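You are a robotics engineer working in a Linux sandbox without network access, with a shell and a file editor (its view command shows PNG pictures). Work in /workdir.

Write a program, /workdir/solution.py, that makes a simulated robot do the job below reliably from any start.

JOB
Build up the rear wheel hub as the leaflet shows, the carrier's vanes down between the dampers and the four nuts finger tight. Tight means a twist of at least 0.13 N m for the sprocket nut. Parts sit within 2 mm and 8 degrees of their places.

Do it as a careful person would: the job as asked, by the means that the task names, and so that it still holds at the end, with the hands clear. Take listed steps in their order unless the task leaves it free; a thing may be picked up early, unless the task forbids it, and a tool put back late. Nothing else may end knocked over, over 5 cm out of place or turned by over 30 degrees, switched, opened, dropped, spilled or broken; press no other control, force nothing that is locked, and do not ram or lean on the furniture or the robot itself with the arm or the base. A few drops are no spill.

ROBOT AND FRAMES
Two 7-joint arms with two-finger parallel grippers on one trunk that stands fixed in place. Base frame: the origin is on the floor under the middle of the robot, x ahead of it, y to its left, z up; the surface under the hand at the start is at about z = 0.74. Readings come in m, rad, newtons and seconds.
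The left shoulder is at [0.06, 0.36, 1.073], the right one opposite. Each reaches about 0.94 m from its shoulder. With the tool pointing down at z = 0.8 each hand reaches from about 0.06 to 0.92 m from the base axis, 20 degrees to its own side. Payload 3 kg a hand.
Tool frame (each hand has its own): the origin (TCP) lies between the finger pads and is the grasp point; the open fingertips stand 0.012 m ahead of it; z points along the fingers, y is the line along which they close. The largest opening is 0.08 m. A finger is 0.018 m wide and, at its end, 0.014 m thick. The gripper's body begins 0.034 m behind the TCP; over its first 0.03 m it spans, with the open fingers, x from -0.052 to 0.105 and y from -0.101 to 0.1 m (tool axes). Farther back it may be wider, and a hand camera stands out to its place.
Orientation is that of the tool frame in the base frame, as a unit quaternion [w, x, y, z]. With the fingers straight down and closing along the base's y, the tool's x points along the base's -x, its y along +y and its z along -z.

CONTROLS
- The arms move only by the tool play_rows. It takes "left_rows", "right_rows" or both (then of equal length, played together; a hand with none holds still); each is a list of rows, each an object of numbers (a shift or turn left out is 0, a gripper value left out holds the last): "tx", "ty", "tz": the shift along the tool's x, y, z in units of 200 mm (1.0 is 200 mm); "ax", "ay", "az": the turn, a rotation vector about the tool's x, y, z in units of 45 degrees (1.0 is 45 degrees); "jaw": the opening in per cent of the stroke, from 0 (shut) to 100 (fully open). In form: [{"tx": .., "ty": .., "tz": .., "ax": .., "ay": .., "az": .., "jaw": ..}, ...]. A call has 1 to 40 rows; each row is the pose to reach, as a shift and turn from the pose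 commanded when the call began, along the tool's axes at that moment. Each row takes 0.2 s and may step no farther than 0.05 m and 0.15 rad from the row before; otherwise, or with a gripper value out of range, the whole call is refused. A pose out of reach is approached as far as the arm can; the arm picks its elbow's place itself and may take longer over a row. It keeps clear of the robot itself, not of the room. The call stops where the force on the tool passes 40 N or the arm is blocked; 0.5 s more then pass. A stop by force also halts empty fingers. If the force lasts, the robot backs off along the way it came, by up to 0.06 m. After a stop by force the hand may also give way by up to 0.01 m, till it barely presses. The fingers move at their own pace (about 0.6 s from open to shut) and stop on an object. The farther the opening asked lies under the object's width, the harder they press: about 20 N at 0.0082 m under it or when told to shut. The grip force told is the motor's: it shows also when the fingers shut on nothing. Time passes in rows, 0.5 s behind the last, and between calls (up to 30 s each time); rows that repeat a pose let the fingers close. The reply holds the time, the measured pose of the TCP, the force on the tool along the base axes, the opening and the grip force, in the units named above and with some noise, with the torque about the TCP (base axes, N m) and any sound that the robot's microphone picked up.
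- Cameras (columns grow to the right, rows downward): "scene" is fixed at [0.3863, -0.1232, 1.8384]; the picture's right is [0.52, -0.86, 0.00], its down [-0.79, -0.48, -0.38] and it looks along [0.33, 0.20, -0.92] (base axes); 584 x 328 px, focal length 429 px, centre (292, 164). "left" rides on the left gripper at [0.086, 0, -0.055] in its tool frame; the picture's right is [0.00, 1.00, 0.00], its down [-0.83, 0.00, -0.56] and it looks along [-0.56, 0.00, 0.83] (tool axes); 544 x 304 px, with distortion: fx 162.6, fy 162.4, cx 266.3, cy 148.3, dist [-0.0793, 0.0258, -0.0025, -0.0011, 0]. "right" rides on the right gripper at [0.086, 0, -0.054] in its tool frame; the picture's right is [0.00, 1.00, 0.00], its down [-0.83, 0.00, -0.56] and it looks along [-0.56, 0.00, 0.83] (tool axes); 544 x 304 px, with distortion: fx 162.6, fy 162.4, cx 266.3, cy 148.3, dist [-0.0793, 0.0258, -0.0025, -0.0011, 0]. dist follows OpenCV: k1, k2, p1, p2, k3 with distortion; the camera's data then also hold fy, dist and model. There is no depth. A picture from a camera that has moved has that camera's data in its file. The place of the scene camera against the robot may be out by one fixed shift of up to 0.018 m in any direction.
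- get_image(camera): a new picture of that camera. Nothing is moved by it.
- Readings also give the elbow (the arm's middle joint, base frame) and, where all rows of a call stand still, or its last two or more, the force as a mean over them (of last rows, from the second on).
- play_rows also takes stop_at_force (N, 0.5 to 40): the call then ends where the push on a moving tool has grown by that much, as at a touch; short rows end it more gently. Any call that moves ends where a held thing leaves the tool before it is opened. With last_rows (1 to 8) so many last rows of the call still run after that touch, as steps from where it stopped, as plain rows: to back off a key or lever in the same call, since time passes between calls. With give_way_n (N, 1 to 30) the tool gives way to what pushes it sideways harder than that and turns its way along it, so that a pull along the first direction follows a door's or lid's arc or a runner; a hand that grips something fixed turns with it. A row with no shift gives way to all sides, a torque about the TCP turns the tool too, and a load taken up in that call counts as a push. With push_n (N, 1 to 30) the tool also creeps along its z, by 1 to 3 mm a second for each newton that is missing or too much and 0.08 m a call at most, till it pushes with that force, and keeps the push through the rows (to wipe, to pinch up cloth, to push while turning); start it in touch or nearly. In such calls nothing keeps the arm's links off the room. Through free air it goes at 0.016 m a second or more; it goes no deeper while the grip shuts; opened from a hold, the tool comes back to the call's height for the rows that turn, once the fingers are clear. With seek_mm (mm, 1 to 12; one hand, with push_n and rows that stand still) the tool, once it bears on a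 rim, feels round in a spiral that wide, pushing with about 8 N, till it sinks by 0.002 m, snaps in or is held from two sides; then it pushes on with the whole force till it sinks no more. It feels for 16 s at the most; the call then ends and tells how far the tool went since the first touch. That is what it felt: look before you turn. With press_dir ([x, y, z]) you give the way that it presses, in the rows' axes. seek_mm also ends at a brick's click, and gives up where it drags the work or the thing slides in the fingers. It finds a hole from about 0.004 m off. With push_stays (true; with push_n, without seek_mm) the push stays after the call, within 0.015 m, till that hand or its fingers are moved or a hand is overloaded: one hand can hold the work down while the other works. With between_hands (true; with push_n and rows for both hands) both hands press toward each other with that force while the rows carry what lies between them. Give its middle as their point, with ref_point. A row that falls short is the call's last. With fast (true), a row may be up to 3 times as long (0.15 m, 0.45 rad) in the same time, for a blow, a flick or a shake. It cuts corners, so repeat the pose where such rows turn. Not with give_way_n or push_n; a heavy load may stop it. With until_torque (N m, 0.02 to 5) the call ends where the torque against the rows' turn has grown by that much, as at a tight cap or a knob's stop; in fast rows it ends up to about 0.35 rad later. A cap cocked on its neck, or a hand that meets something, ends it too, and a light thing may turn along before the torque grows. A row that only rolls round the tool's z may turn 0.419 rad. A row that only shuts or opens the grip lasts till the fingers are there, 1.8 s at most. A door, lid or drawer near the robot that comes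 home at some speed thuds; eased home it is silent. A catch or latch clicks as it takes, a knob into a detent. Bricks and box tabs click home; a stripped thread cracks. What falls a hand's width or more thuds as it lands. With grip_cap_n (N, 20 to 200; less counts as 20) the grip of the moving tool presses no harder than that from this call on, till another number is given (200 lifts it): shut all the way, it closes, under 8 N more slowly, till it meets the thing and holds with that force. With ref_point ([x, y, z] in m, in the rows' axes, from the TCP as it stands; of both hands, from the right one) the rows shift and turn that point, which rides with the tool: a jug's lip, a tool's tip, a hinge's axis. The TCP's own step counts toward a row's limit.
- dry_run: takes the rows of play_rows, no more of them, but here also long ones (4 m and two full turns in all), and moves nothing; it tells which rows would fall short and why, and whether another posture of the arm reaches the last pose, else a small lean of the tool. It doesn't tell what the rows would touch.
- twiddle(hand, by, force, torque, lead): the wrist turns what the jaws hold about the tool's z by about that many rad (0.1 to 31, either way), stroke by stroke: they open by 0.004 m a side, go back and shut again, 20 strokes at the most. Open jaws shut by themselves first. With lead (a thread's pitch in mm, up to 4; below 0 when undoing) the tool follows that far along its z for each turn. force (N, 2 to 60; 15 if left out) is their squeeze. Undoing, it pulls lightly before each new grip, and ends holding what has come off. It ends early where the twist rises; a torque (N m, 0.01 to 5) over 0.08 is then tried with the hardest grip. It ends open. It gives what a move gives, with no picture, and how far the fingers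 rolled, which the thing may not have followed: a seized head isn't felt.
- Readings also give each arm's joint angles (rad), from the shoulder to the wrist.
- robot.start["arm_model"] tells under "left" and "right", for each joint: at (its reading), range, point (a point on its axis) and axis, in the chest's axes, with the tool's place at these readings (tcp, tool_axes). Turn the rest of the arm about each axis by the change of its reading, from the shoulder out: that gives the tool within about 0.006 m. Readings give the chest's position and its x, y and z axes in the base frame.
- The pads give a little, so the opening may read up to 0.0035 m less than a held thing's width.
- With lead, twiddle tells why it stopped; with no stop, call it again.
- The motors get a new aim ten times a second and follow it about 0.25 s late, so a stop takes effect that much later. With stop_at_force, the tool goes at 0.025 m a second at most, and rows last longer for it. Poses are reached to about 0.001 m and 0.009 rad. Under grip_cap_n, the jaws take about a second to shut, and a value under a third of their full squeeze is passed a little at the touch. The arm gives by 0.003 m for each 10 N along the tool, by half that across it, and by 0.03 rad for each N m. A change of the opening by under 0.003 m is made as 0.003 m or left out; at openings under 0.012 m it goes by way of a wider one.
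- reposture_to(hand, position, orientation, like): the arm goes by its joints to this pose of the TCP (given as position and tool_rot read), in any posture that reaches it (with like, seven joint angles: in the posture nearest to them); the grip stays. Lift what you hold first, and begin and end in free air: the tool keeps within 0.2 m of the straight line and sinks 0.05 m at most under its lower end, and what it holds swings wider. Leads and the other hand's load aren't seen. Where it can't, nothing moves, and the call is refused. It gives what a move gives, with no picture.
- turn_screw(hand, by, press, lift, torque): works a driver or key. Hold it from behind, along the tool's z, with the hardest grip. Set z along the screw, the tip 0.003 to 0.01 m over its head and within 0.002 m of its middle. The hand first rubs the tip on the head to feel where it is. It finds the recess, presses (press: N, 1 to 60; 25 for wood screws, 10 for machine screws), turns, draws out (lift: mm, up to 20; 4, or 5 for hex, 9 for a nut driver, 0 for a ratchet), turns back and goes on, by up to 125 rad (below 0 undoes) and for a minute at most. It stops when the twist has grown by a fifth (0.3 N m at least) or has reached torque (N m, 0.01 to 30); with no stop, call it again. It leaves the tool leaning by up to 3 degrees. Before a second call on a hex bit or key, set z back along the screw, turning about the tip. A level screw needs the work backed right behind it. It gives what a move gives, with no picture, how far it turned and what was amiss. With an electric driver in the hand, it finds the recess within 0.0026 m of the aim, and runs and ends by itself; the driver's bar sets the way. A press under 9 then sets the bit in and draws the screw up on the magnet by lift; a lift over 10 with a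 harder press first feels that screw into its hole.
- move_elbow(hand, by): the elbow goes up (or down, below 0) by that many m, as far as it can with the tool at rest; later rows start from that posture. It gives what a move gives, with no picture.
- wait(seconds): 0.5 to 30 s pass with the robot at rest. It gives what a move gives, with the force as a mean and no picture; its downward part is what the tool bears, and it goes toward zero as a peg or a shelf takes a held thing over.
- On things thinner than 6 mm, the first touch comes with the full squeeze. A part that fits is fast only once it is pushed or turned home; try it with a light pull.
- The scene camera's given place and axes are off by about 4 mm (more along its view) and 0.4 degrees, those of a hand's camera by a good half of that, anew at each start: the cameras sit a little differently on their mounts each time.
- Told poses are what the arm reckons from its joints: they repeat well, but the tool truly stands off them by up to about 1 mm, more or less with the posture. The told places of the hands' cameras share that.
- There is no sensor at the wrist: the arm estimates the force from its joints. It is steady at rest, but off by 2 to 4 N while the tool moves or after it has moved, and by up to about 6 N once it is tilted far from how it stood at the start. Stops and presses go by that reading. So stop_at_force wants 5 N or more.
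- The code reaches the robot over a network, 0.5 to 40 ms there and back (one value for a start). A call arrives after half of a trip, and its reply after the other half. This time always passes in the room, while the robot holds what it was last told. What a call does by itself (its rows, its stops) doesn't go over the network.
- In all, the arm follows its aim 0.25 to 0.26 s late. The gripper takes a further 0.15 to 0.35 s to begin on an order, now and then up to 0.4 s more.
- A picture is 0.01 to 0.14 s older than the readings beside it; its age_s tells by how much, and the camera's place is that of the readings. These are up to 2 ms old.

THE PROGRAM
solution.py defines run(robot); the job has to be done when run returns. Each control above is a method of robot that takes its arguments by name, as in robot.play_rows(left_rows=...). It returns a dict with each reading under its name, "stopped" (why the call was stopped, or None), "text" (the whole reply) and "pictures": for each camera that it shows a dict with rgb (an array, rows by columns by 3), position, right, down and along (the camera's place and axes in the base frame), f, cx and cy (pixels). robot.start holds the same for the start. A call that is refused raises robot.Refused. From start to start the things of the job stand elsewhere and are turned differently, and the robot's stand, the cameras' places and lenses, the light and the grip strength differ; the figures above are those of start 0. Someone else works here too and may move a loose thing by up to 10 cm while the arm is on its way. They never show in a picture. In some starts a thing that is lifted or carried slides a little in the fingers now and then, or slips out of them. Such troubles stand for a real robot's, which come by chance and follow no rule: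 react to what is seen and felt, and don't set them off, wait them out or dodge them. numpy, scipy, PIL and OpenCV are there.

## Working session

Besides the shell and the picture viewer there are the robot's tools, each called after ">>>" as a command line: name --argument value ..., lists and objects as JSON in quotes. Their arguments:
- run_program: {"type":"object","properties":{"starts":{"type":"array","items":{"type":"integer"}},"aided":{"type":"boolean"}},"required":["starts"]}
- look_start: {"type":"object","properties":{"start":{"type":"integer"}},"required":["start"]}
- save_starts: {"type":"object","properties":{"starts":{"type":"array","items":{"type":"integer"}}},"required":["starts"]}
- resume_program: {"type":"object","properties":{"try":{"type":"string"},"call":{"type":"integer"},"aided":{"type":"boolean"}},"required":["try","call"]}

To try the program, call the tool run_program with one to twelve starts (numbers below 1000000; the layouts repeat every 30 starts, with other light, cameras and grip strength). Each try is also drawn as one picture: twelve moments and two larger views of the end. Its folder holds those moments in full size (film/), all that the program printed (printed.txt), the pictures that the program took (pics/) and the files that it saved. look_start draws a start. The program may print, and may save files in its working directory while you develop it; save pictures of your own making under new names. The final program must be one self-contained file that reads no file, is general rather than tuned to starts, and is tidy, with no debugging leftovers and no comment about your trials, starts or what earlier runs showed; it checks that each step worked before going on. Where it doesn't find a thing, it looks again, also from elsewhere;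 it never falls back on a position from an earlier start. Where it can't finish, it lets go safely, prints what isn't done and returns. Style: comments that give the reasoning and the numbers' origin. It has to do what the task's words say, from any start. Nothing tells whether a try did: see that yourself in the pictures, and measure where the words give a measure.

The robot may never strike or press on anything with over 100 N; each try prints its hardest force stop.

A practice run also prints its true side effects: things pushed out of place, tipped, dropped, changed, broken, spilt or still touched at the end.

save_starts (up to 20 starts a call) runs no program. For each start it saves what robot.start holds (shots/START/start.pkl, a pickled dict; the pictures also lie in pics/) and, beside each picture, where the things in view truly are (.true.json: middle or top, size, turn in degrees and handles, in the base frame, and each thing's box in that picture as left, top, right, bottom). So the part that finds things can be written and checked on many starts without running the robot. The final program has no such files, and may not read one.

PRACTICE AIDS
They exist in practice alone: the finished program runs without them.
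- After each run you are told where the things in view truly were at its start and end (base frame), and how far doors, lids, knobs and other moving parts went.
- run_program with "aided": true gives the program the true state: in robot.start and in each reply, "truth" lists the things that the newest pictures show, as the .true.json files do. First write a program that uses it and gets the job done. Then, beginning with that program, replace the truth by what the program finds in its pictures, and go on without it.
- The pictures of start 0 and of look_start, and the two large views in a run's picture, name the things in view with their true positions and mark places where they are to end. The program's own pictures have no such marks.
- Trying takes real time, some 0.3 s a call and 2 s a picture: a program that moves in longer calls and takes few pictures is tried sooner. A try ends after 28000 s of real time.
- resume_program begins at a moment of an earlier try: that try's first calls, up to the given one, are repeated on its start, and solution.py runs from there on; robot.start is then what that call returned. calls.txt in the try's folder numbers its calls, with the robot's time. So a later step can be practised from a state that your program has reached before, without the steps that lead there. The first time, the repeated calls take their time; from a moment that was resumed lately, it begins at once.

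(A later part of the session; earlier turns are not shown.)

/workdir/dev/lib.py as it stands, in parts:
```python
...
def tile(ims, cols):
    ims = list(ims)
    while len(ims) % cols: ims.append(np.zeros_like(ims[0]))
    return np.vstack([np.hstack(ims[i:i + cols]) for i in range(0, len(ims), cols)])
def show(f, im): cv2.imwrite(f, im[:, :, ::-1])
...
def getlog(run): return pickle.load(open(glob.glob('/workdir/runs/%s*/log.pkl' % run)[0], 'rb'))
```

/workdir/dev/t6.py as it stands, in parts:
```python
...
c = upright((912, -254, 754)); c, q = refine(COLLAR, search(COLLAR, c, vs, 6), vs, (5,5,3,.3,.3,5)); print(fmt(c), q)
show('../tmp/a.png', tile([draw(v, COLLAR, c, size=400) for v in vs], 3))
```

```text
truly, at the end (base frame, m): rear wheel hub middle [0.836, -0.136, 0.803], turned -87.0 degrees; wheel bearing middle [0.64, -0.49, 0.751], turned -90.0 degrees; rubber damper middle [0.655, 0.257, 0.756], turned -4.0 degrees; rubber damper middle [0.649, 0.189, 0.756], turned -10.0 degrees; rubber damper middle [0.644, 0.122, 0.756], turned 3.0 degrees; rubber damper middle [0.644, 0.037, 0.756], turned 160.0 degrees; rubber damper middle [0.722, 0.252, 0.756], turned -4.0 degrees; rubber damper middle [0.717, 0.184, 0.756], turned -10.0 degrees; rubber damper middle [0.712, 0.116, 0.756], turned 3.0 degrees; rubber damper middle [0.707, 0.049, 0.756], turned -6.0 degrees; sprocket carrier middle [0.656, -0.336, 0.767], turned -90.0 degrees; gold sprocket middle [0.786, -0.467, 0.767], turned -90.0 degrees; steel washer middle [0.851, 0.23, 0.753], turned -94.0 degrees; steel washer middle [0.847, 0.17, 0.753], turned -94.0 degrees; steel washer middle [0.842, 0.11, 0.753], turned -94.0 degrees; steel washer middle [0.837, 0.051, 0.753], turned -94.0 degrees
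  r t2.1 n7 [ 599.9 -480.3  950.2] y-0.0 err [-0.1 -0.3  0.2] [0. 0. 0.] F [-0.1 -0.8  0.2] T [0.02, 0.05, 0.15] op 79.9/0   
  l t4.3 n8 [689.5 143.9 899.5] y-0.0 err [-0.5 -0.1 -0.5] [0. 0. 0.] F [ 0.7 -0.4  0.2] T [0.11, -0.09, -0.01] op 79.9/0   
  l t5.9 n5 [780.7  94.3 900.9] y-0.0 err [0.7 0.3 0.9] [0. 0. 0.] F [-0.8 -0.2 -0.3] T [0.03, -0.26, 0.06] op 79.9/0   
  l t7.7 n6 [790.3 233.6 899.6] y-0.0 err [ 0.3 -0.4 -0.4] [0. 0. 0.] F [ 0.9 -0.6  1.3] T [0.06, -0.08, 0.1] op 79.9/0   
  l t10.7 n10 [739.3 -75.4 899.6] y-0.0 err [-0.7  0.6 -0.4] [0. 0. 0.] F [ 1.6  0.2 -0.3] T [-0.02, 0.11, 0.1] op 79.9/0   
  l t15.1 n16 [600.  479.9 950. ] y-0.0 err [ 0.  -0.1  0. ] [0. 0. 0.] F [ 0.3  0.3 -1. ] T [-0.06, -0.13, 0.09] op 79.9/0   
  r t17.8 n11 [ 739.4 -196.   900.2] y-0.0 err [-0.6  0.   0.2] [0. 0. 0.] F [-0.4 -1.7 -0.1] T [0.26, 0.04, 0.13] op 79.9/0   
  r t20.0 n8 [ 690.2 -415.8  899.9] y-0.0 err [ 0.2  0.2 -0.1] [0. 0. 0.] F [-0.1 -0.1  0.9] T [0.03, 0.09, 0.25] op 79.9/0   
  r t21.6 n5 [ 790.2 -415.5  899.7] y-0.0 err [ 0.2  0.5 -0.3] [0. 0. 0.] F [-0.7 -1.4  0.1] T [0.14, 0.0, 0.05] op 79.9/0

start 6: the program ran to its end; ended at 21 s after 16 calls; force stops 0; side effects: none; picture: runs/022_start6/film.png
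truly, at the start (base frame, m): rear wheel hub middle [0.832, -0.036, 0.803], turned -84.0 degrees; wheel bearing middle [0.625, -0.368, 0.751], turned -172.0 degrees; rubber damper middle [0.624, 0.326, 0.756], turned 5.0 degrees; rubber damper middle [0.629, 0.259, 0.756], turned -1.0 degrees; rubber damper middle [0.635, 0.191, 0.756], turned 12.0 degrees; rubber damper middle [0.64, 0.123, 0.756], turned 3.0 degrees; rubber damper middle [0.692, 0.332, 0.756], turned 5.0 degrees; rubber damper middle [0.697, 0.264, 0.756], turned -1.0 degrees; rubber damper middle [0.703, 0.196, 0.756], turned 12.0 degrees; rubber damper middle [0.708, 0.129, 0.756], turned 3.0 degrees; sprocket carrier middle [0.672, -0.249, 0.767], turned -94.0 degrees; gold sprocket middle [0.792, -0.39, 0.767], turned -94.0 degrees; steel washer middle [0.822, 0.33, 0.753], turned -85.0 degrees; steel washer middle [0.827, 0.271, 0.753], turned -85.0 degrees; steel washer middle [0.832, 0.211, 0.753], turned -85.0 degrees; steel washer middle [0.837, 0.151, 0.753], turned -85.0 degrees
truly, at the end (base frame, m): rear wheel hub middle [0.832, -0.036, 0.803], turned -84.0 degrees; wheel bearing middle [0.625, -0.368, 0.751], turned -172.0 degrees; rubber damper middle [0.624, 0.326, 0.756], turned 5.0 degrees; rubber damper middle [0.629, 0.259, 0.756], turned -1.0 degrees; rubber damper middle [0.635, 0.191, 0.756], turned 12.0 degrees; rubber damper middle [0.64, 0.123, 0.756], turned 3.0 degrees; rubber damper middle [0.692, 0.332, 0.756], turned 5.0 degrees; rubber damper middle [0.697, 0.264, 0.756], turned -1.0 degrees; rubber damper middle [0.703, 0.196, 0.756], turned 12.0 degrees; rubber damper middle [0.708, 0.129, 0.756], turned 3.0 degrees; sprocket carrier middle [0.672, -0.249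, 0.767], turned -94.0 degrees; gold sprocket middle [0.792, -0.39, 0.767], turned -94.0 degrees; steel washer middle [0.822, 0.33, 0.753], turned -85.0 degrees; steel washer middle [0.827, 0.271, 0.753], turned -85.0 degrees; steel washer middle [0.832, 0.211, 0.753], turned -85.0 degrees; steel washer middle [0.837, 0.151, 0.753], turned -85.0 degrees
  r t2.6 n10 [ 599.7 -480.2  950.5] y-0.0 err [-0.3 -0.2  0.5] [ 0.1 -0.   0. ] F [-0.7  0.7 -0.8] T [-0.06, -0.05, 0.01] op 80.0/0   
  l t4.5 n7 [689.9 244.1 899.6] y-0.0 err [-0.1  0.1 -0.4] [0. 0. 0.] F [ 0.1  0.2 -0.5] T [0.02, -0.07, -0.15] op 80.0/0   
  l t6.1 n5 [779.5 194.6 900.2] y-0.0 err [-0.5  0.6  0.2] [-0.  -0.1  0. ] F [-0.9 -0.1  0.2] T [-0.02, -0.04, -0.05] op 80.0/0   
  l t7.8 n6 [790.6 334.  900.2] y-0.0 err [0.6 0.  0.2] [-0.  -0.1  0. ] F [ 0.4  0.1 -0.3] T [0.12, -0.13, -0.14] op 80.0/0   
  l t10.4 n10 [739.7  23.5 899.2] y-0.1 err [-0.3 -0.5 -0.8] [-0.  -0.  -0.1] F [ 0.6 -0.1 -0.3] T [-0.06, 0.1, -0.1] op 80.0/0   
  l t13.9 n14 [599.5 480.3 951.1] y-0.0 err [-0.5  0.3  1.1] [ 0.  -0.1 -0. ] F [ 0.5 -1.2 -1.3] T [0.14, 0.09, -0.03] op 80.0/0   
  r t17.1 n13 [740.2 -95.6 898.8] y-0.0 err [ 0.2  0.4 -1.2] [0.  0.1 0. ] F [ 0.8  0.4 -1. ] T [-0.03, 0.24, 0.08] op 80.0/0   
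  r t19.2 n8 [ 689.2 -316.1  900.1] y-0.0 err [-0.8 -0.1  0.1] [ 0. -0.  0.] F [ 0.9  0.4 -1. ] T [-0.15, 0.14, 0.02] op 80.0/0   
  r t20.8 n5 [ 790.1 -316.3  900.2] y0.1 err [ 0.1 -0.3  0.2] [0.  0.1 0.1] F [-0.2 -0.5 -0.9] T [-0.04, -0.07, -0.14] op 80.0/0

start 8: the program ran to its end; ended at 21 s after 16 calls; force stops 0; side effects: none; picture: runs/022_start8/film.png
truly, at the start (base frame, m): rear wheel hub middle [0.826, -0.128, 0.803], turned -85.0 degrees; wheel bearing middle [0.625, -0.503, 0.751], turned 178.0 degrees; rubber damper middle [0.612, 0.263, 0.756], turned 169.0 degrees; rubber damper middle [0.627, 0.179, 0.756], turned -6.0 degrees; rubber damper middle [0.627, 0.111, 0.756], turned 7.0 degrees; rubber damper middle [0.627, 0.043, 0.756], turned -2.0 degrees; rubber damper middle [0.695, 0.247, 0.756], turned 0.0 degrees; rubber damper middle [0.695, 0.179, 0.756], turned -6.0 degrees; rubber damper middle [0.695, 0.111, 0.756], turned 7.0 degrees; rubber damper middle [0.695, 0.043, 0.756], turned -2.0 degrees; sprocket carrier middle [0.656, -0.336, 0.767], turned -90.0 degrees; gold sprocket middle [0.786, -0.467, 0.767], turned -90.0 degrees; steel washer middle [0.825, 0.235, 0.753], turned -90.0 degrees; steel washer middle [0.825, 0.175, 0.753], turned -90.0 degrees; steel washer middle [0.825, 0.115, 0.753], turned -90.0 degrees; steel washer middle [0.825, 0.055, 0.753], turned -90.0 degrees
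truly, at the end (base frame, m): rear wheel hub middle [0.826, -0.128, 0.803], turned -85.0 degrees; wheel bearing middle [0.625, -0.503, 0.751], turned 178.0 degrees; rubber damper middle [0.612, 0.263, 0.756], turned 169.0 degrees; rubber damper middle [0.627, 0.179, 0.756], turned -6.0 degrees; rubber damper middle [0.627, 0.111, 0.756], turned 7.0 degrees; rubber damper middle [0.627, 0.043, 0.756], turned -2.0 degrees; rubber damper middle [0.695, 0.247, 0.756], turned 0.0 degrees; rubber damper middle [0.695, 0.179, 0.756], turned -6.0 degrees; rubber damper middle [0.695, 0.111, 0.756], turned 7.0 degrees; rubber damper middle [0.695, 0.043, 0.756], turned -2.0 degrees; sprocket carrier middle [0.656, -0.336, 0.767], turned -90.0 degrees; gold sprocket middle [0.786, -0.467, 0.767], turned -90.0 degrees; steel washer middle [0.825, 0.235, 0.753], turned -90.0 degrees; steel washer middle [0.825, 0.175, 0.753], turned -90.0 degrees; steel washer middle [0.825, 0.115, 0.753], turned -90.0 degrees; steel washer middle [0.825, 0.055, 0.753], turned -90.0 degrees
  r t2.4 n9 [ 600.4 -480.   949.7] y-0.1 err [ 0.4  0.  -0.3] [ 0.  -0.1 -0.1] F [-0.7 -0.2  1. ] T [0.15, -0.12, -0.2] op 80.0/0   
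  l t4.7 n9 [690.1 152.6 900.1] y-0.1 err [0.1 0.6 0.1] [ 0.   0.  -0.1] F [-2.1  3.7  0. ] T [-0.37, -0.28, -0.07] op 80.0/0   
  l t6.2 n5 [779.9 102.  900. ] y-0.2 err [-0.1  0.   0. ] [ 0.   0.  -0.2] F [-0.9  3.1  1.4] T [-0.43, -0.19, -0.18] op 80.0/0   
  l t8.0 n6 [788.8 242.1 900.1] y0.2 err [-1.2  0.1  0.1] [ 0.1 -0.   0.2] F [-1.9  2.1  0.4] T [-0.2, -0.2, -0.13] op 80.0/0   
  l t10.6 n10 [740.6 -68.1 900. ] y0.3 err [ 0.6 -0.1  0. ] [ 0.1 -0.   0.3] F [-1.4  0.6  1.5] T [-0.08, -0.32, -0.06] op 80.0/0   
  l t14.6 n16 [601.9 480.4 948.8] y0.1 err [ 1.9  0.4 -1.2] [-0.  -0.2  0.1] F [-2.7  1.8  0.2] T [-0.17, -0.38, 0.01] op 80.0/0   
  r t17.4 n11 [ 738.7 -187.4  899.8] y-0.1 err [-1.3  0.6 -0.2] [ 0.  -0.  -0.1] F [0.3 0.1 0.8] T [0.02, 0.01, 0.07] op 80.0/0   
  r t19.5 n8 [ 690.9 -408.6  900.1] y0.1 err [ 0.9 -0.6  0.1] [0.1 0.1 0.1] F [-0.6 -0.1 -0.4] T [-0.01, -0.11, 0.0] op 80.0/0   
  r t21.0 n5 [ 790.1 -407.6  900.1] y0.1 err [0.1 0.4 0.1] [0.  0.1 0.1] F [-2.1  0.4  0.9] T [-0.06, -0.24, -0.06] op 80.0/0

start 11: the program ran to its end; ended at 21 s after 16 calls; force stops 0; side effects: none; picture: runs/022_start11/film.png
truly, at the start (base frame, m): rear wheel hub middle [0.83, -0.048, 0.803], turned -88.0 degrees; wheel bearing middle [0.65, -0.36, 0.751], turned 57.0 degrees; rubber damper middle [0.658, 0.371, 0.756], turned -124.0 degrees; rubber damper middle [0.656, 0.292, 0.756], turned -35.0 degrees; rubber damper middle [0.651, 0.228, 0.756], turned -7.0 degrees; rubber damper middle [0.644, 0.14, 0.756], turned 84.0 degrees; rubber damper middle [0.712, 0.349, 0.756], turned -2.0 degrees; rubber damper middle [0.709, 0.281, 0.756], turned -8.0 degrees; rubber damper middle [0.707, 0.213, 0.756], turned 5.0 degrees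; rubber damper middle [0.705, 0.145, 0.756], turned -4.0 degrees; sprocket carrier middle [0.656, -0.236, 0.767], turned -90.0 degrees; gold sprocket middle [0.786, -0.367, 0.767], turned -90.0 degrees; steel washer middle [0.841, 0.333, 0.753], turned -92.0 degrees; steel washer middle [0.839, 0.273, 0.753], turned -92.0 degrees; steel washer middle [0.837, 0.213, 0.753], turned -92.0 degrees; steel washer middle [0.835, 0.153, 0.753], turned -92.0 degrees
truly, at the end (base frame, m): rear wheel hub middle [0.83, -0.048, 0.803], turned -88.0 degrees; wheel bearing middle [0.65, -0.36, 0.751], turned 57.0 degrees; rubber damper middle [0.658, 0.371, 0.756], turned -124.0 degrees; rubber damper middle [0.656, 0.292, 0.756], turned -35.0 degrees; rubber damper middle [0.651, 0.228, 0.756], turned -7.0 degrees; rubber damper middle [0.644, 0.14, 0.756], turned 84.0 degrees; rubber damper middle [0.712, 0.349, 0.756], turned -2.0 degrees; rubber damper middle [0.709, 0.281, 0.756], turned -8.0 degrees; rubber damper middle [0.707, 0.213, 0.756], turned 5.0 degrees; rubber damper middle [0.705, 0.145, 0.756], turned -4.0 degrees; sprocket carrier middle [0.656, -0.236, 0.767], turned -90.0 degrees; gold sprocket middle [0.786, -0.367, 0.767], turned -90.0 degrees; steel washer middle [0.841, 0.333, 0.753], turned -92.0 degrees; steel washer middle [0.839, 0.273, 0.753], turned -92.0 degrees; steel washer middle [0.837, 0.213, 0.753], turned -92.0 degrees; steel washer middle [0.835, 0.153, 0.753], turned -92.0 degrees
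  r t2.6 n10 [ 599.8 -480.   949.4] y-0.0 err [-0.2  0.  -0.6] [ 0.  -0.1  0. ] F [ 0.2 -1.5 -0.1] T [0.05, 0.08, 0.02] op 80.0/0   
  l t4.9 n9 [689.8 232.1 899.5] y-0.0 err [-0.2  0.1 -0.5] [0.  0.1 0. ] F [ 0.6  1.6 -0.8] T [-0.16, 0.1, 0.03] op 80.0/0   
  l t6.4 n5 [779.6 181.9 900.8] y-0.0 err [-0.4 -0.1  0.8] [0.  0.1 0. ] F [ 1.4  2.3 -0.1] T [-0.16, 0.12, -0.09] op 80.0/0   
  l t8.2 n6 [790.6 321.9 899.7] y-0.1 err [ 0.6 -0.1 -0.3] [ 0.   0.1 -0.1] F [ 0.6  0.8 -0.4] T [-0.09, 0.04, 0.04] op 80.0/0   
  l t10.7 n10 [740.2  11.6 900.1] y0.1 err [ 0.2 -0.4  0.1] [ 0.2 -0.3  0.1] F [ 0.9  0.4 -0.6] T [-0.11, 0.11, -0.08] op 80.0/0   
  l t14.0 n14 [600.3 480.7 949. ] y-0.0 err [ 0.3  0.7 -1. ] [-0.1 -0.1 -0. ] F [ 0.3  0.7 -1.6] T [0.07, -0.03, -0.12] op 80.0/0   
  r t17.2 n13 [ 740.1 -107.4  899.8] y0.0 err [ 0.1  0.6 -0.2] [ 0.1 -0.1  0. ] F [ 2.2  0.2 -0.3] T [-0.04, 0.25, -0.14] op 80.0/0   
  r t19.3 n8 [ 689.8 -328.4  900.9] y0.1 err [-0.2 -0.4  0.9] [0.1 0.2 0.1] F [-0.5 -1.1  0.2] T [0.21, -0.15, -0.21] op 80.0/0   
  r t20.8 n5 [ 789.7 -328.   899.7] y0.1 err [-0.3  0.  -0.3] [0.1 0.2 0.1] F [-0.9 -1.3  0.2] T [0.04, 0.03, -0.04] op 80.0/0

start 13: the program ran to its end; ended at 21 s after 16 calls; force stops 0; side effects: none; picture: runs/022_start13/film.png
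truly, at the start (base frame, m): rear wheel hub middle [0.829, -0.093, 0.803], turned -92.0 degrees; wheel bearing middle [0.655, -0.4, 0.751], turned 97.0 degrees; rubber damper middle [0.651, 0.295, 0.756], turned 1.0 degrees; rubber damper middle [0.652, 0.227, 0.756], turned -5.0 degrees; rubber damper middle [0.652, 0.159, 0.756], turned 8.0 degrees; rubber damper middle [0.653, 0.091, 0.756], turned -1.0 degrees; rubber damper middle [0.719, 0.296, 0.756], turned 1.0 degrees; rubber damper middle [0.72, 0.228, 0.756], turned -5.0 degrees; rubber damper middle [0.72, 0.16, 0.756], turned 8.0 degrees; rubber damper middle [0.719, 0.077, 0.756], turned -60.0 degrees; sprocket carrier middle [0.656, -0.286, 0.767], turned -90.0 degrees; gold sprocket middle [0.786, -0.417, 0.767], turned -90.0 degrees; steel washer middle [0.849, 0.285, 0.753], turned -89.0 degrees; steel washer middle [0.85, 0.225, 0.753], turned -89.0 degrees; steel washer middle [0.85, 0.165, 0.753], turned -89.0 degrees; steel washer middle [0.851, 0.105, 0.753], turned -89.0 degrees
truly, at the end (base frame, m): rear wheel hub middle [0.829, -0.093, 0.803], turned -92.0 degrees; wheel bearing middle [0.655, -0.4, 0.751], turned 97.0 degrees; rubber damper middle [0.651, 0.295, 0.756], turned 1.0 degrees; rubber damper middle [0.652, 0.227, 0.756], turned -5.0 degrees; rubber damper middle [0.652, 0.159, 0.756], turned 8.0 degrees; rubber damper middle [0.653, 0.091, 0.756], turned -1.0 degrees; rubber damper middle [0.719, 0.296, 0.756], turned 1.0 degrees; rubber damper middle [0.72, 0.228, 0.756], turned -5.0 degrees; rubber damper middle [0.72, 0.16, 0.756], turned 8.0 degrees; rubber damper middle [0.719, 0.077, 0.756], turned -60.0 degrees; sprocket carrier middle [0.656, -0.286, 0.767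], turned -90.0 degrees; gold sprocket middle [0.786, -0.417, 0.767], turned -90.0 degrees; steel washer middle [0.849, 0.285, 0.753], turned -89.0 degrees; steel washer middle [0.85, 0.225, 0.753], turned -89.0 degrees; steel washer middle [0.85, 0.165, 0.753], turned -89.0 degrees; steel washer middle [0.851, 0.105, 0.753], turned -89.0 degrees
  r t2.3 n8 [ 600.1 -480.1  950.2] y-0.0 err [ 0.1 -0.1  0.2] [0. 0. 0.] F [-0.8 -0.7 -0.9] T [0.0, -0.08, -0.05] op 80.2/0   
  l t4.6 n9 [689.4 186.8 899.3] y0.1 err [-0.6 -0.2 -0.7] [ 0.  -0.1  0.1] F [ 1.7  0.3 -1.6] T [0.11, 0.24, -0.07] op 80.2/0   
  l t6.2 n5 [780.3 136.9 900.1] y0.1 err [ 0.3 -0.1  0.1] [ 0.  -0.   0.1] F [-0.6  2.3 -0.8] T [-0.22, 0.03, 0.11] op 80.2/0   
  l t8.0 n6 [790.5 277.2 900.2] y-0.0 err [0.5 0.2 0.2] [ 0. -0.  0.] F [0.6 0.3 1.2] T [-0.16, 0.08, 0.06] op 80.2/0   
  l t10.6 n10 [738.8 -32.6 900.1] y-0.0 err [-1.2  0.4  0.1] [ 0.1 -0.   0. ] F [ 0.1  0.9 -0.8] T [0.01, -0.06, -0.02] op 80.2/0   
  l t14.3 n15 [601.9 480.3 949.6] y0.0 err [ 1.9  0.3 -0.4] [ 0.1 -0.1  0. ] F [ 0.3  1.5 -1.8] T [-0.14, 0.07, 0.04] op 80.2/0   
  r t17.0 n11 [ 740.5 -152.7  899.8] y-0.0 err [ 0.5  0.3 -0.2] [0. 0. 0.] F [ 1.3 -0.9  2.2] T [0.06, 0.15, -0.17] op 80.2/0   
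  r t19.1 n8 [ 689.4 -373.4  900.1] y-0.0 err [-0.6 -0.4  0.1] [0. 0. 0.] F [ 1.1 -0.9  0.6] T [0.24, 0.05, -0.05] op 80.2/0   
  r t20.7 n5 [ 789.7 -372.9  900. ] y-0.0 err [-0.3  0.1  0. ] [0. 0. 0.] F [ 0.3 -1.6  0.4] T [0.03, 0.19, -0.04] op 80.2/0

start 20: the program ran to its end; ended at 21 s after 16 calls; force stops 0; side effects: none; picture: runs/022_start20/film.png
truly, at the start (base frame, m): rear wheel hub middle [0.839, -0.103, 0.803], turned -94.0 degrees; wheel bearing middle [0.632, -0.533, 0.751], turned -93.0 degrees; rubber damper middle [0.627, 0.247, 0.756], turned 0.0 degrees; rubber damper middle [0.627, 0.179, 0.756], turned -6.0 degrees; rubber damper middle [0.627, 0.111, 0.756], turned 7.0 degrees; rubber damper middle [0.627, 0.043, 0.756], turned -2.0 degrees; rubber damper middle [0.695, 0.247, 0.756], turned 0.0 degrees; rubber damper middle [0.695, 0.179, 0.756], turned -6.0 degrees; rubber damper middle [0.695, 0.111, 0.756], turned 7.0 degrees; rubber damper middle [0.695, 0.043, 0.756], turned -2.0 degrees; sprocket carrier middle [0.656, -0.336, 0.767], turned -90.0 degrees; gold sprocket middle [0.786, -0.467, 0.767], turned -90.0 degrees; steel washer middle [0.825, 0.235, 0.753], turned -90.0 degrees; steel washer middle [0.825, 0.175, 0.753], turned -90.0 degrees; steel washer middle [0.825, 0.115, 0.753], turned -90.0 degrees; steel washer middle [0.825, 0.055, 0.753], turned -90.0 degrees
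truly, at the end (base frame, m): rear wheel hub middle [0.839, -0.103, 0.803], turned -94.0 degrees; wheel bearing middle [0.632, -0.533, 0.751], turned -93.0 degrees; rubber damper middle [0.627, 0.247, 0.756], turned 0.0 degrees; rubber damper middle [0.627, 0.179, 0.756], turned -6.0 degrees; rubber damper middle [0.627, 0.111, 0.756], turned 7.0 degrees; rubber damper middle [0.627, 0.043, 0.756], turned -2.0 degrees; rubber damper middle [0.695, 0.247, 0.756], turned 0.0 degrees; rubber damper middle [0.695, 0.179, 0.756], turned -6.0 degrees; rubber damper middle [0.695, 0.111, 0.756], turned 7.0 degrees; rubber damper middle [0.695, 0.043, 0.756], turned -2.0 degrees; sprocket carrier middle [0.656, -0.336, 0.767], turned -90.0 degrees; gold sprocket middle [0.786, -0.467, 0.767], turned -90.0 degrees; steel washer middle [0.825, 0.235, 0.753], turned -90.0 degrees; steel washer middle [0.825, 0.175, 0.753], turned -90.0 degrees; steel washer middle [0.825, 0.115, 0.753], turned -90.0 degrees; steel washer middle [0.825, 0.055, 0.753], turned -90.0 degrees
  r t2.3 n8 [ 599.4 -480.8  950. ] y-0.0 err [-0.6 -0.8  0. ] [0. 0. 0.] F [0.9 0.  1.4] T [-0.07, 0.2, -0.03] op 79.9/0   
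  l t4.7 n9 [690.  177.2 900.1] y-0.0 err [0.  0.2 0.1] [0. 0. 0.] F [ 0.7 -1.1  2. ] T [0.02, 0.24, -0.12] op 79.9/0   
  l t6.2 n5 [780.  126.9 899.7] y-0.0 err [ 0.  -0.1 -0.3] [0. 0. 0.] F [0.4 0.1 2.3] T [0.0, 0.16, 0.02] op 79.9/0   
  l t8.1 n6 [789.8 267.5 899.8] y-0.0 err [-0.2  0.5 -0.2] [0. 0. 0.] F [1.6 0.  1.8] T [0.03, 0.35, -0.01] op 79.9/0   
  l t10.7 n10 [739.6 -42.8 899.9] y-0.0 err [-0.4  0.2 -0.1] [0. 0. 0.] F [0.6 0.  0.6] T [0.09, 0.11, -0.06] op 79.9/0   
  l t14.4 n15 [600.4 479.9 950.2] y-0.0 err [ 0.4 -0.1  0.2] [0. 0. 0.] F [0.7 0.2 2.2] T [-0.05, 0.23, -0.01] op 79.9/0   
  r t17.2 n11 [ 740.8 -162.3  899.8] y-0.0 err [ 0.8  0.7 -0.2] [0. 0. 0.] F [ 0.6 -0.8 -0.5] T [0.06, 0.02, 0.02] op 79.9/0   
  r t19.3 n8 [ 690.  -383.2  900.2] y-0.0 err [ 0.  -0.2  0.2] [0. 0. 0.] F [-0.1  0.1 -1.3] T [0.05, 0.13, 0.01] op 79.9/0   
  r t20.9 n5 [ 789.6 -382.7  900.3] y-0.0 err [-0.4  0.3  0.3] [0. 0. 0.] F [ 0.8 -0.1 -1.1] T [-0.11, 0.12, -0.19] op 79.9/0

start 22: the program ran to its end; ended at 21 s after 16 calls; force stops 0; side effects: none; picture: runs/022_start22/film.png
truly, at the start (base frame, m): rear wheel hub middle [0.827, -0.126, 0.803], turned -86.0 degrees; wheel bearing middle [0.616, -0.465, 0.751], turned 43.0 degrees; rubber damper middle [0.652, 0.251, 0.756], turned -1.0 degrees; rubber damper middle [0.651, 0.183, 0.756], turned -7.0 degrees; rubber damper middle [0.649, 0.115, 0.756], turned 6.0 degrees; rubber damper middle [0.647, 0.047, 0.756], turned -3.0 degrees; rubber damper middle [0.737, 0.241, 0.756], turned -138.0 degrees; rubber damper middle [0.74, 0.175, 0.756], turned -156.0 degrees; rubber damper middle [0.717, 0.113, 0.756], turned 6.0 degrees; rubber damper middle [0.715, 0.045, 0.756], turned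 -3.0 degrees; sprocket carrier middle [0.656, -0.336, 0.767], turned -90.0 degrees; gold sprocket middle [0.786, -0.467, 0.767], turned -90.0 degrees; steel washer middle [0.85, 0.234, 0.753], turned -91.0 degrees; steel washer middle [0.848, 0.174, 0.753], turned -91.0 degrees; steel washer middle [0.847, 0.114, 0.753], turned -91.0 degrees; steel washer middle [0.845, 0.054, 0.753], turned -91.0 degrees
truly, at the end (base frame, m): rear wheel hub middle [0.827, -0.126, 0.803], turned -86.0 degrees; wheel bearing middle [0.616, -0.465, 0.751], turned 43.0 degrees; rubber damper middle [0.652, 0.251, 0.756], turned -1.0 degrees; rubber damper middle [0.651, 0.183, 0.756], turned -7.0 degrees; rubber damper middle [0.649, 0.115, 0.756], turned 6.0 degrees; rubber damper middle [0.647, 0.047, 0.756], turned -3.0 degrees; rubber damper middle [0.737, 0.241, 0.756], turned -138.0 degrees; rubber damper middle [0.74, 0.175, 0.756], turned -156.0 degrees; rubber damper middle [0.717, 0.113, 0.756], turned 6.0 degrees; rubber damper middle [0.715, 0.045, 0.756], turned -3.0 degrees; sprocket carrier middle [0.656, -0.336, 0.767], turned -90.0 degrees; gold sprocket middle [0.786, -0.467, 0.767], turned -90.0 degrees; steel washer middle [0.85, 0.234, 0.753], turned -91.0 degrees; steel washer middle [0.848, 0.174, 0.753], turned -91.0 degrees; steel washer middle [0.847, 0.114, 0.753], turned -91.0 degrees; steel washer middle [0.845, 0.054, 0.753], turned -91.0 degrees
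  r t2.2 n8 [ 599.8 -480.3  950.3] y-0.1 err [-0.2 -0.3  0.3] [ 0.1  0.  -0.1] F [-1.  -0.6  0.9] T [0.04, -0.04, 0.08] op 80.0/0   
  l t4.5 n9 [690.6 153.7 899.6] y-0.0 err [ 0.6 -0.3 -0.4] [0. 0. 0.] F [ 0.4 -1.2 -2.2] T [0.02, -0.16, 0.07] op 80.0/0   
  l t6.1 n5 [779.6 104.6 900.4] y-0.0 err [-0.4  0.6  0.4] [0. 0. 0.] F [-1.1 -3.7  0.5] T [0.19, -0.16, 0.02] op 80.0/0   
  l t7.9 n6 [789.6 244.1 899.8] y-0.0 err [-0.4  0.1 -0.2] [0. 0. 0.] F [ 1.  -1.9 -0.7] T [0.07, -0.13, 0.14] op 80.0/0   
  l t10.5 n10 [740.3 -66.4 900.9] y-0.0 err [ 0.3 -0.4  0.9] [ 0.  -0.1  0. ] F [ 0.7 -0.5  0. ] T [-0.14, 0.0, 0.08] op 80.0/0   
  l t14.4 n16 [600.  480.7 949.4] y-0.0 err [ 0.   0.7 -0.6] [-0.1 -0.1 -0. ] F [ 2.7 -2.3 -0.2] T [-0.02, 0.18, 0.04] op 80.0/0   
  r t17.2 n11 [ 739.3 -185.9  899.3] y-0.1 err [-0.7  0.1 -0.7] [-0.   0.  -0.1] F [-1.2 -0.3  0.6] T [0.03, -0.14, 0.17] op 80.0/0   
  r t19.4 n8 [ 691.2 -405.8  900.8] y-0.0 err [1.2 0.2 0.8] [-0.  -0.1  0. ] F [-0.4 -0.6  1.3] T [0.11, 0.02, 0.13] op 80.0/0   
  r t20.9 n5 [ 789.7 -405.3  899.6] y-0.0 err [-0.3  0.7 -0.4] [-0.1  0.   0. ] F [0.3 0.5 2. ] T [0.04, -0.07, 0.07] op 80.0/0

start 25: the program ran to its end; ended at 22 s after 16 calls; force stops 0; side effects: none; picture: runs/022_start25/film.png
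truly, at the start (base frame, m): rear wheel hub middle [0.832, -0.041, 0.803], turned -95.0 degrees; wheel bearing middle [0.624, -0.414, 0.751], turned 134.0 degrees; rubber damper middle [0.619, 0.345, 0.756], turned 67.0 degrees; rubber damper middle [0.627, 0.279, 0.756], turned -6.0 degrees; rubber damper middle [0.627, 0.211, 0.756], turned 7.0 degrees; rubber damper middle [0.627, 0.143, 0.756], turned -2.0 degrees; rubber damper middle [0.695, 0.347, 0.756], turned 0.0 degrees; rubber damper middle [0.695, 0.279, 0.756], turned -6.0 degrees; rubber damper middle [0.695, 0.211, 0.756], turned 7.0 degrees; rubber damper middle [0.695, 0.143, 0.756], turned -2.0 degrees; sprocket carrier middle [0.656, -0.236, 0.767], turned -90.0 degrees; gold sprocket middle [0.786, -0.367, 0.767], turned -90.0 degrees; steel washer middle [0.825, 0.335, 0.753], turned -90.0 degrees; steel washer middle [0.825, 0.275, 0.753], turned -90.0 degrees; steel washer middle [0.825, 0.215, 0.753], turned -90.0 degrees; steel washer middle [0.825, 0.155, 0.753], turned -90.0 degrees
truly, at the end (base frame, m): rear wheel hub middle [0.832, -0.041, 0.803], turned -95.0 degrees; wheel bearing middle [0.624, -0.414, 0.751], turned 134.0 degrees; rubber damper middle [0.619, 0.345, 0.756], turned 67.0 degrees; rubber damper middle [0.627, 0.279, 0.756], turned -6.0 degrees; rubber damper middle [0.627, 0.211, 0.756], turned 7.0 degrees; rubber damper middle [0.627, 0.143, 0.756], turned -2.0 degrees; rubber damper middle [0.695, 0.347, 0.756], turned 0.0 degrees; rubber damper middle [0.695, 0.279, 0.756], turned -6.0 degrees; rubber damper middle [0.695, 0.211, 0.756], turned 7.0 degrees; rubber damper middle [0.695, 0.143, 0.756], turned -2.0 degrees; sprocket carrier middle [0.656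, -0.236, 0.767], turned -90.0 degrees; gold sprocket middle [0.786, -0.367, 0.767], turned -90.0 degrees; steel washer middle [0.825, 0.335, 0.753], turned -90.0 degrees; steel washer middle [0.825, 0.275, 0.753], turned -90.0 degrees; steel washer middle [0.825, 0.215, 0.753], turned -90.0 degrees; steel washer middle [0.825, 0.155, 0.753], turned -90.0 degrees
  r t2.9 n11 [ 600.3 -480.   949.9] y-0.0 err [ 0.3  0.  -0.1] [0. 0. 0.] F [0.5 0.7 0. ] T [-0.14, 0.1, 0.2] op 79.9/0   
  l t5.3 n9 [690.2 239.1 900.5] y0.1 err [0.2 0.1 0.5] [-0.1 -0.   0.1] F [ 0.2  0.4 -0.8] T [-0.08, -0.11, 0.27] op 79.9/0   
  l t6.8 n5 [779.3 189.1 899.7] y-0.0 err [-0.7  0.1 -0.3] [ 0.1  0.  -0. ] F [-0.6 -0.1 -0.3] T [0.16, -0.32, 0.34] op 79.9/0   
  l t8.6 n6 [790.5 328.9 899.6] y0.0 err [ 0.5 -0.1 -0.4] [ 0.1 -0.1 -0. ] F [ 0.1 -0.4  0. ] T [-0.04, -0.19, 0.17] op 79.9/0   
  l t11.2 n10 [740.1  19.  900.2] y-0.0 err [0.1 0.  0.2] [ 0.1 -0.   0. ] F [-0.2 -2.1 -0.3] T [0.16, -0.25, 0.35] op 79.9/0   
  l t14.7 n14 [599.7 480.7 948.7] y0.0 err [-0.3  0.7 -1.3] [ 0.1 -0.1  0. ] F [-0.2  0.1  0.3] T [-0.09, -0.16, 0.33] op 79.9/0   
  r t17.9 n13 [ 739.6 -100.6  900.1] y-0.0 err [-0.4  0.4  0.1] [0. 0. 0.] F [ 1.  -2.4 -0.4] T [0.21, 0.19, -0.05] op 79.9/0   
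  r t20.0 n8 [ 689.8 -321.   899.7] y-0.0 err [-0.2  0.  -0.3] [0. 0. 0.] F [ 0.2 -2.9  2.2] T [0.27, 0.06, -0.06] op 79.9/0   
  r t21.6 n5 [ 790.  -321.   899.8] y-0.0 err [ 0.   0.  -0.2] [0. 0. 0.] F [-0.1 -0.9  2.3] T [0.13, -0.07, -0.1] op 79.9/0

start 27: the program ran to its end; ended at 22 s after 16 calls; force stops 0; side effects: none; picture: runs/022_start27/film.png
truly, at the start (base frame, m): rear wheel hub middle [0.84, 0.048, 0.803], turned -84.0 degrees; wheel bearing middle [0.675, -0.249, 0.751], turned -29.0 degrees; rubber damper middle [0.627, 0.447, 0.756], turned 0.0 degrees; rubber damper middle [0.627, 0.379, 0.756], turned -6.0 degrees; rubber damper middle [0.627, 0.311, 0.756], turned 7.0 degrees; rubber damper middle [0.612, 0.244, 0.756], turned -162.0 degrees; rubber damper middle [0.695, 0.447, 0.756], turned 0.0 degrees; rubber damper middle [0.695, 0.379, 0.756], turned -6.0 degrees; rubber damper middle [0.678, 0.307, 0.756], turned 7.0 degrees; rubber damper middle [0.695, 0.243, 0.756], turned -2.0 degrees; sprocket carrier middle [0.656, -0.136, 0.767], turned -90.0 degrees; gold sprocket middle [0.786, -0.267, 0.767], turned -90.0 degrees; steel washer middle [0.825, 0.435, 0.753], turned -90.0 degrees; steel washer middle [0.825, 0.375, 0.753], turned -90.0 degrees; steel washer middle [0.825, 0.315, 0.753], turned -90.0 degrees; steel washer middle [0.825, 0.255, 0.753], turned -90.0 degrees
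truly, at the end (base frame, m): rear wheel hub middle [0.84, 0.048, 0.803], turned -84.0 degrees; wheel bearing middle [0.675, -0.249, 0.751], turned -29.0 degrees; rubber damper middle [0.627, 0.447, 0.756], turned 0.0 degrees; rubber damper middle [0.627, 0.379, 0.756], turned -6.0 degrees; rubber damper middle [0.627, 0.311, 0.756], turned 7.0 degrees; rubber damper middle [0.612, 0.244, 0.756], turned -162.0 degrees; rubber damper middle [0.695, 0.447, 0.756], turned 0.0 degrees; rubber damper middle [0.695, 0.379, 0.756], turned -6.0 degrees; rubber damper middle [0.678, 0.307, 0.756], turned 7.0 degrees; rubber damper middle [0.695, 0.243, 0.756], turned -2.0 degrees; sprocket carrier middle [0.656, -0.136, 0.767], turned -90.0 degrees; gold sprocket middle [0.786, -0.267, 0.767], turned -90.0 degrees; steel washer middle [0.825, 0.435, 0.753], turned -90.0 degrees; steel washer middle [0.825, 0.375, 0.753], turned -90.0 degrees; steel washer middle [0.825, 0.315, 0.753], turned -90.0 degrees; steel washer middle [0.825, 0.255, 0.753], turned -90.0 degrees
  r t2.8 n11 [ 600.2 -480.3  950.3] y-0.0 err [ 0.2 -0.3  0.3] [0.1 0.1 0. ] F [-0.7  0.6 -2.6] T [-0.1, -0.18, -0.03] op 80.0/0   
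  l t5.5 n11 [690.1 328.3 899.9] y-0.0 err [ 0.1  0.3 -0.1] [-0.1 -0.1  0. ] F [-0.2  0.2  1.6] T [0.11, -0.05, -0.08] op 80.0/0   
  l t7.1 n5 [779.8 277.8 899.2] y-0.0 err [-0.2 -0.2 -0.8] [-0.   0.2  0. ] F [ 0.2 -0.8  1.9] T [0.29, 0.12, -0.04] op 80.0/0   
  l t8.9 n6 [790.  418.  899.8] y-0.0 err [ 0.   0.  -0.2] [0.  0.1 0. ] F [ 1.1 -0.7  1.8] T [0.27, 0.15, 0.13] op 80.0/0   
  l t11.5 n10 [740.2 107.7 900.3] y0.0 err [ 0.2 -0.3  0.3] [-0.1  0.2  0. ] F [ 0.4 -0.6  2.5] T [0.04, -0.05, -0.11] op 80.0/0   
  l t14.6 n12 [599.6 479.6 950.6] y0.0 err [-0.4 -0.4  0.6] [ 0.1 -0.1 -0. ] F [ 1.4 -0.1  1.6] T [0.08, 0.14, -0.01] op 80.0/0   
  r t18.2 n15 [740.2 -11.9 899.2] y-0.0 err [ 0.2  0.1 -0.8] [ 0.   0.1 -0. ] F [ 1.   0.  -2.7] T [0.05, -0.02, -0.06] op 80.0/0   
  r t20.3 n8 [ 689.8 -232.3  899.8] y-0.0 err [-0.2 -0.3 -0.2] [ 0.  -0.1 -0. ] F [-0.1  1.1 -0.5] T [-0.08, -0.07, -0.12] op 80.0/0   
  r t21.9 n5 [ 789.4 -231.8  900.1] y-0.0 err [-0.6  0.2  0.1] [-0. -0. -0.] F [-0.3  2.1 -1.7] T [-0.27, -0.36, -0.18] op 80.0/0
```

```bash
cd /workdir; ls runs; ls -la --time-style=full-iso runs/*/printed.txt | tail -12
```

```text
002_start1
004_start0
005_start0
006_start0
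007_start0
008_start0
009_start0
010_start0
011_start0
012_start0
013_start0
014_start0
015_start0
016_start0
017_start0
018_start0
019_start0
020_start0
021_start0
022_start0
022_start11
022_start13
022_start2
022_start20
022_start22
022_start25
022_start27
022_start3
022_start5
022_start6
022_start8
-rw-r--r-- 1 agent agent  1186 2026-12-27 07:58:23.353950573 +0000 runs/022_start0/printed.txt
-rw-r--r-- 1 agent agent  1178 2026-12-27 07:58:28.841950762 +0000 runs/022_start11/printed.txt
-rw-r--r-- 1 agent agent  1155 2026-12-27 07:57:30.617948755 +0000 runs/022_start13/printed.txt
-rw-r--r-- 1 agent agent  1150 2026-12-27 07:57:32.945948835 +0000 runs/022_start2/printed.txt
-rw-r--r-- 1 agent agent  1116 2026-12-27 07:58:01.293949812 +0000 runs/022_start20/printed.txt
-rw-r--r-- 1 agent agent  1164 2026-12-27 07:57:32.349948815 +0000 runs/022_start22/printed.txt
-rw-r--r-- 1 agent agent  1156 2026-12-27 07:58:01.521949820 +0000 runs/022_start25/printed.txt
-rw-r--r-- 1 agent agent  1185 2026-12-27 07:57:32.817948831 +0000 runs/022_start27/printed.txt
-rw-r--r-- 1 agent agent  1160 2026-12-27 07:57:59.857949763 +0000 runs/022_start3/printed.txt
-rw-r--r-- 1 agent agent  1128 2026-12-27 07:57:59.541949752 +0000 runs/022_start5/printed.txt
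-rw-r--r-- 1 agent agent  1175 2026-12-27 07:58:24.785950622 +0000 runs/022_start6/printed.txt
-rw-r--r-- 1 agent agent  1178 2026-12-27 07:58:28.325950744 +0000 runs/022_start8/printed.txt
```

```bash
cd /workdir; cd dev; cat > t7.py <<'EOF'
from lib import *
ims = []
for n, i in ((0, 0), (3, 1), (8, 0), (13, 1), (22, 1), (25, 0), (2, 5), (3, 6), (6, 5), (11, 6), (20, 5), (27, 6), (5, 3), (8, 4), (13, 3)):
    e = getlog('022_start%d/' % n)[i] if False else pickle.load(open('/workdir/runs/022_start%d/log.pkl' % n, 'rb'))[i]
    im = np.ascontiguousarray(e['image'][::-1, ::-1]); cv2.putText(im, '%d/%d' % (n, i), (4, 16), 0, 0.5, (255, 255, 0), 1); ims.append(im)
show('../tmp/a.png', tile(ims, 3))
EOF
python t7.py
```

```text
(no output)
```

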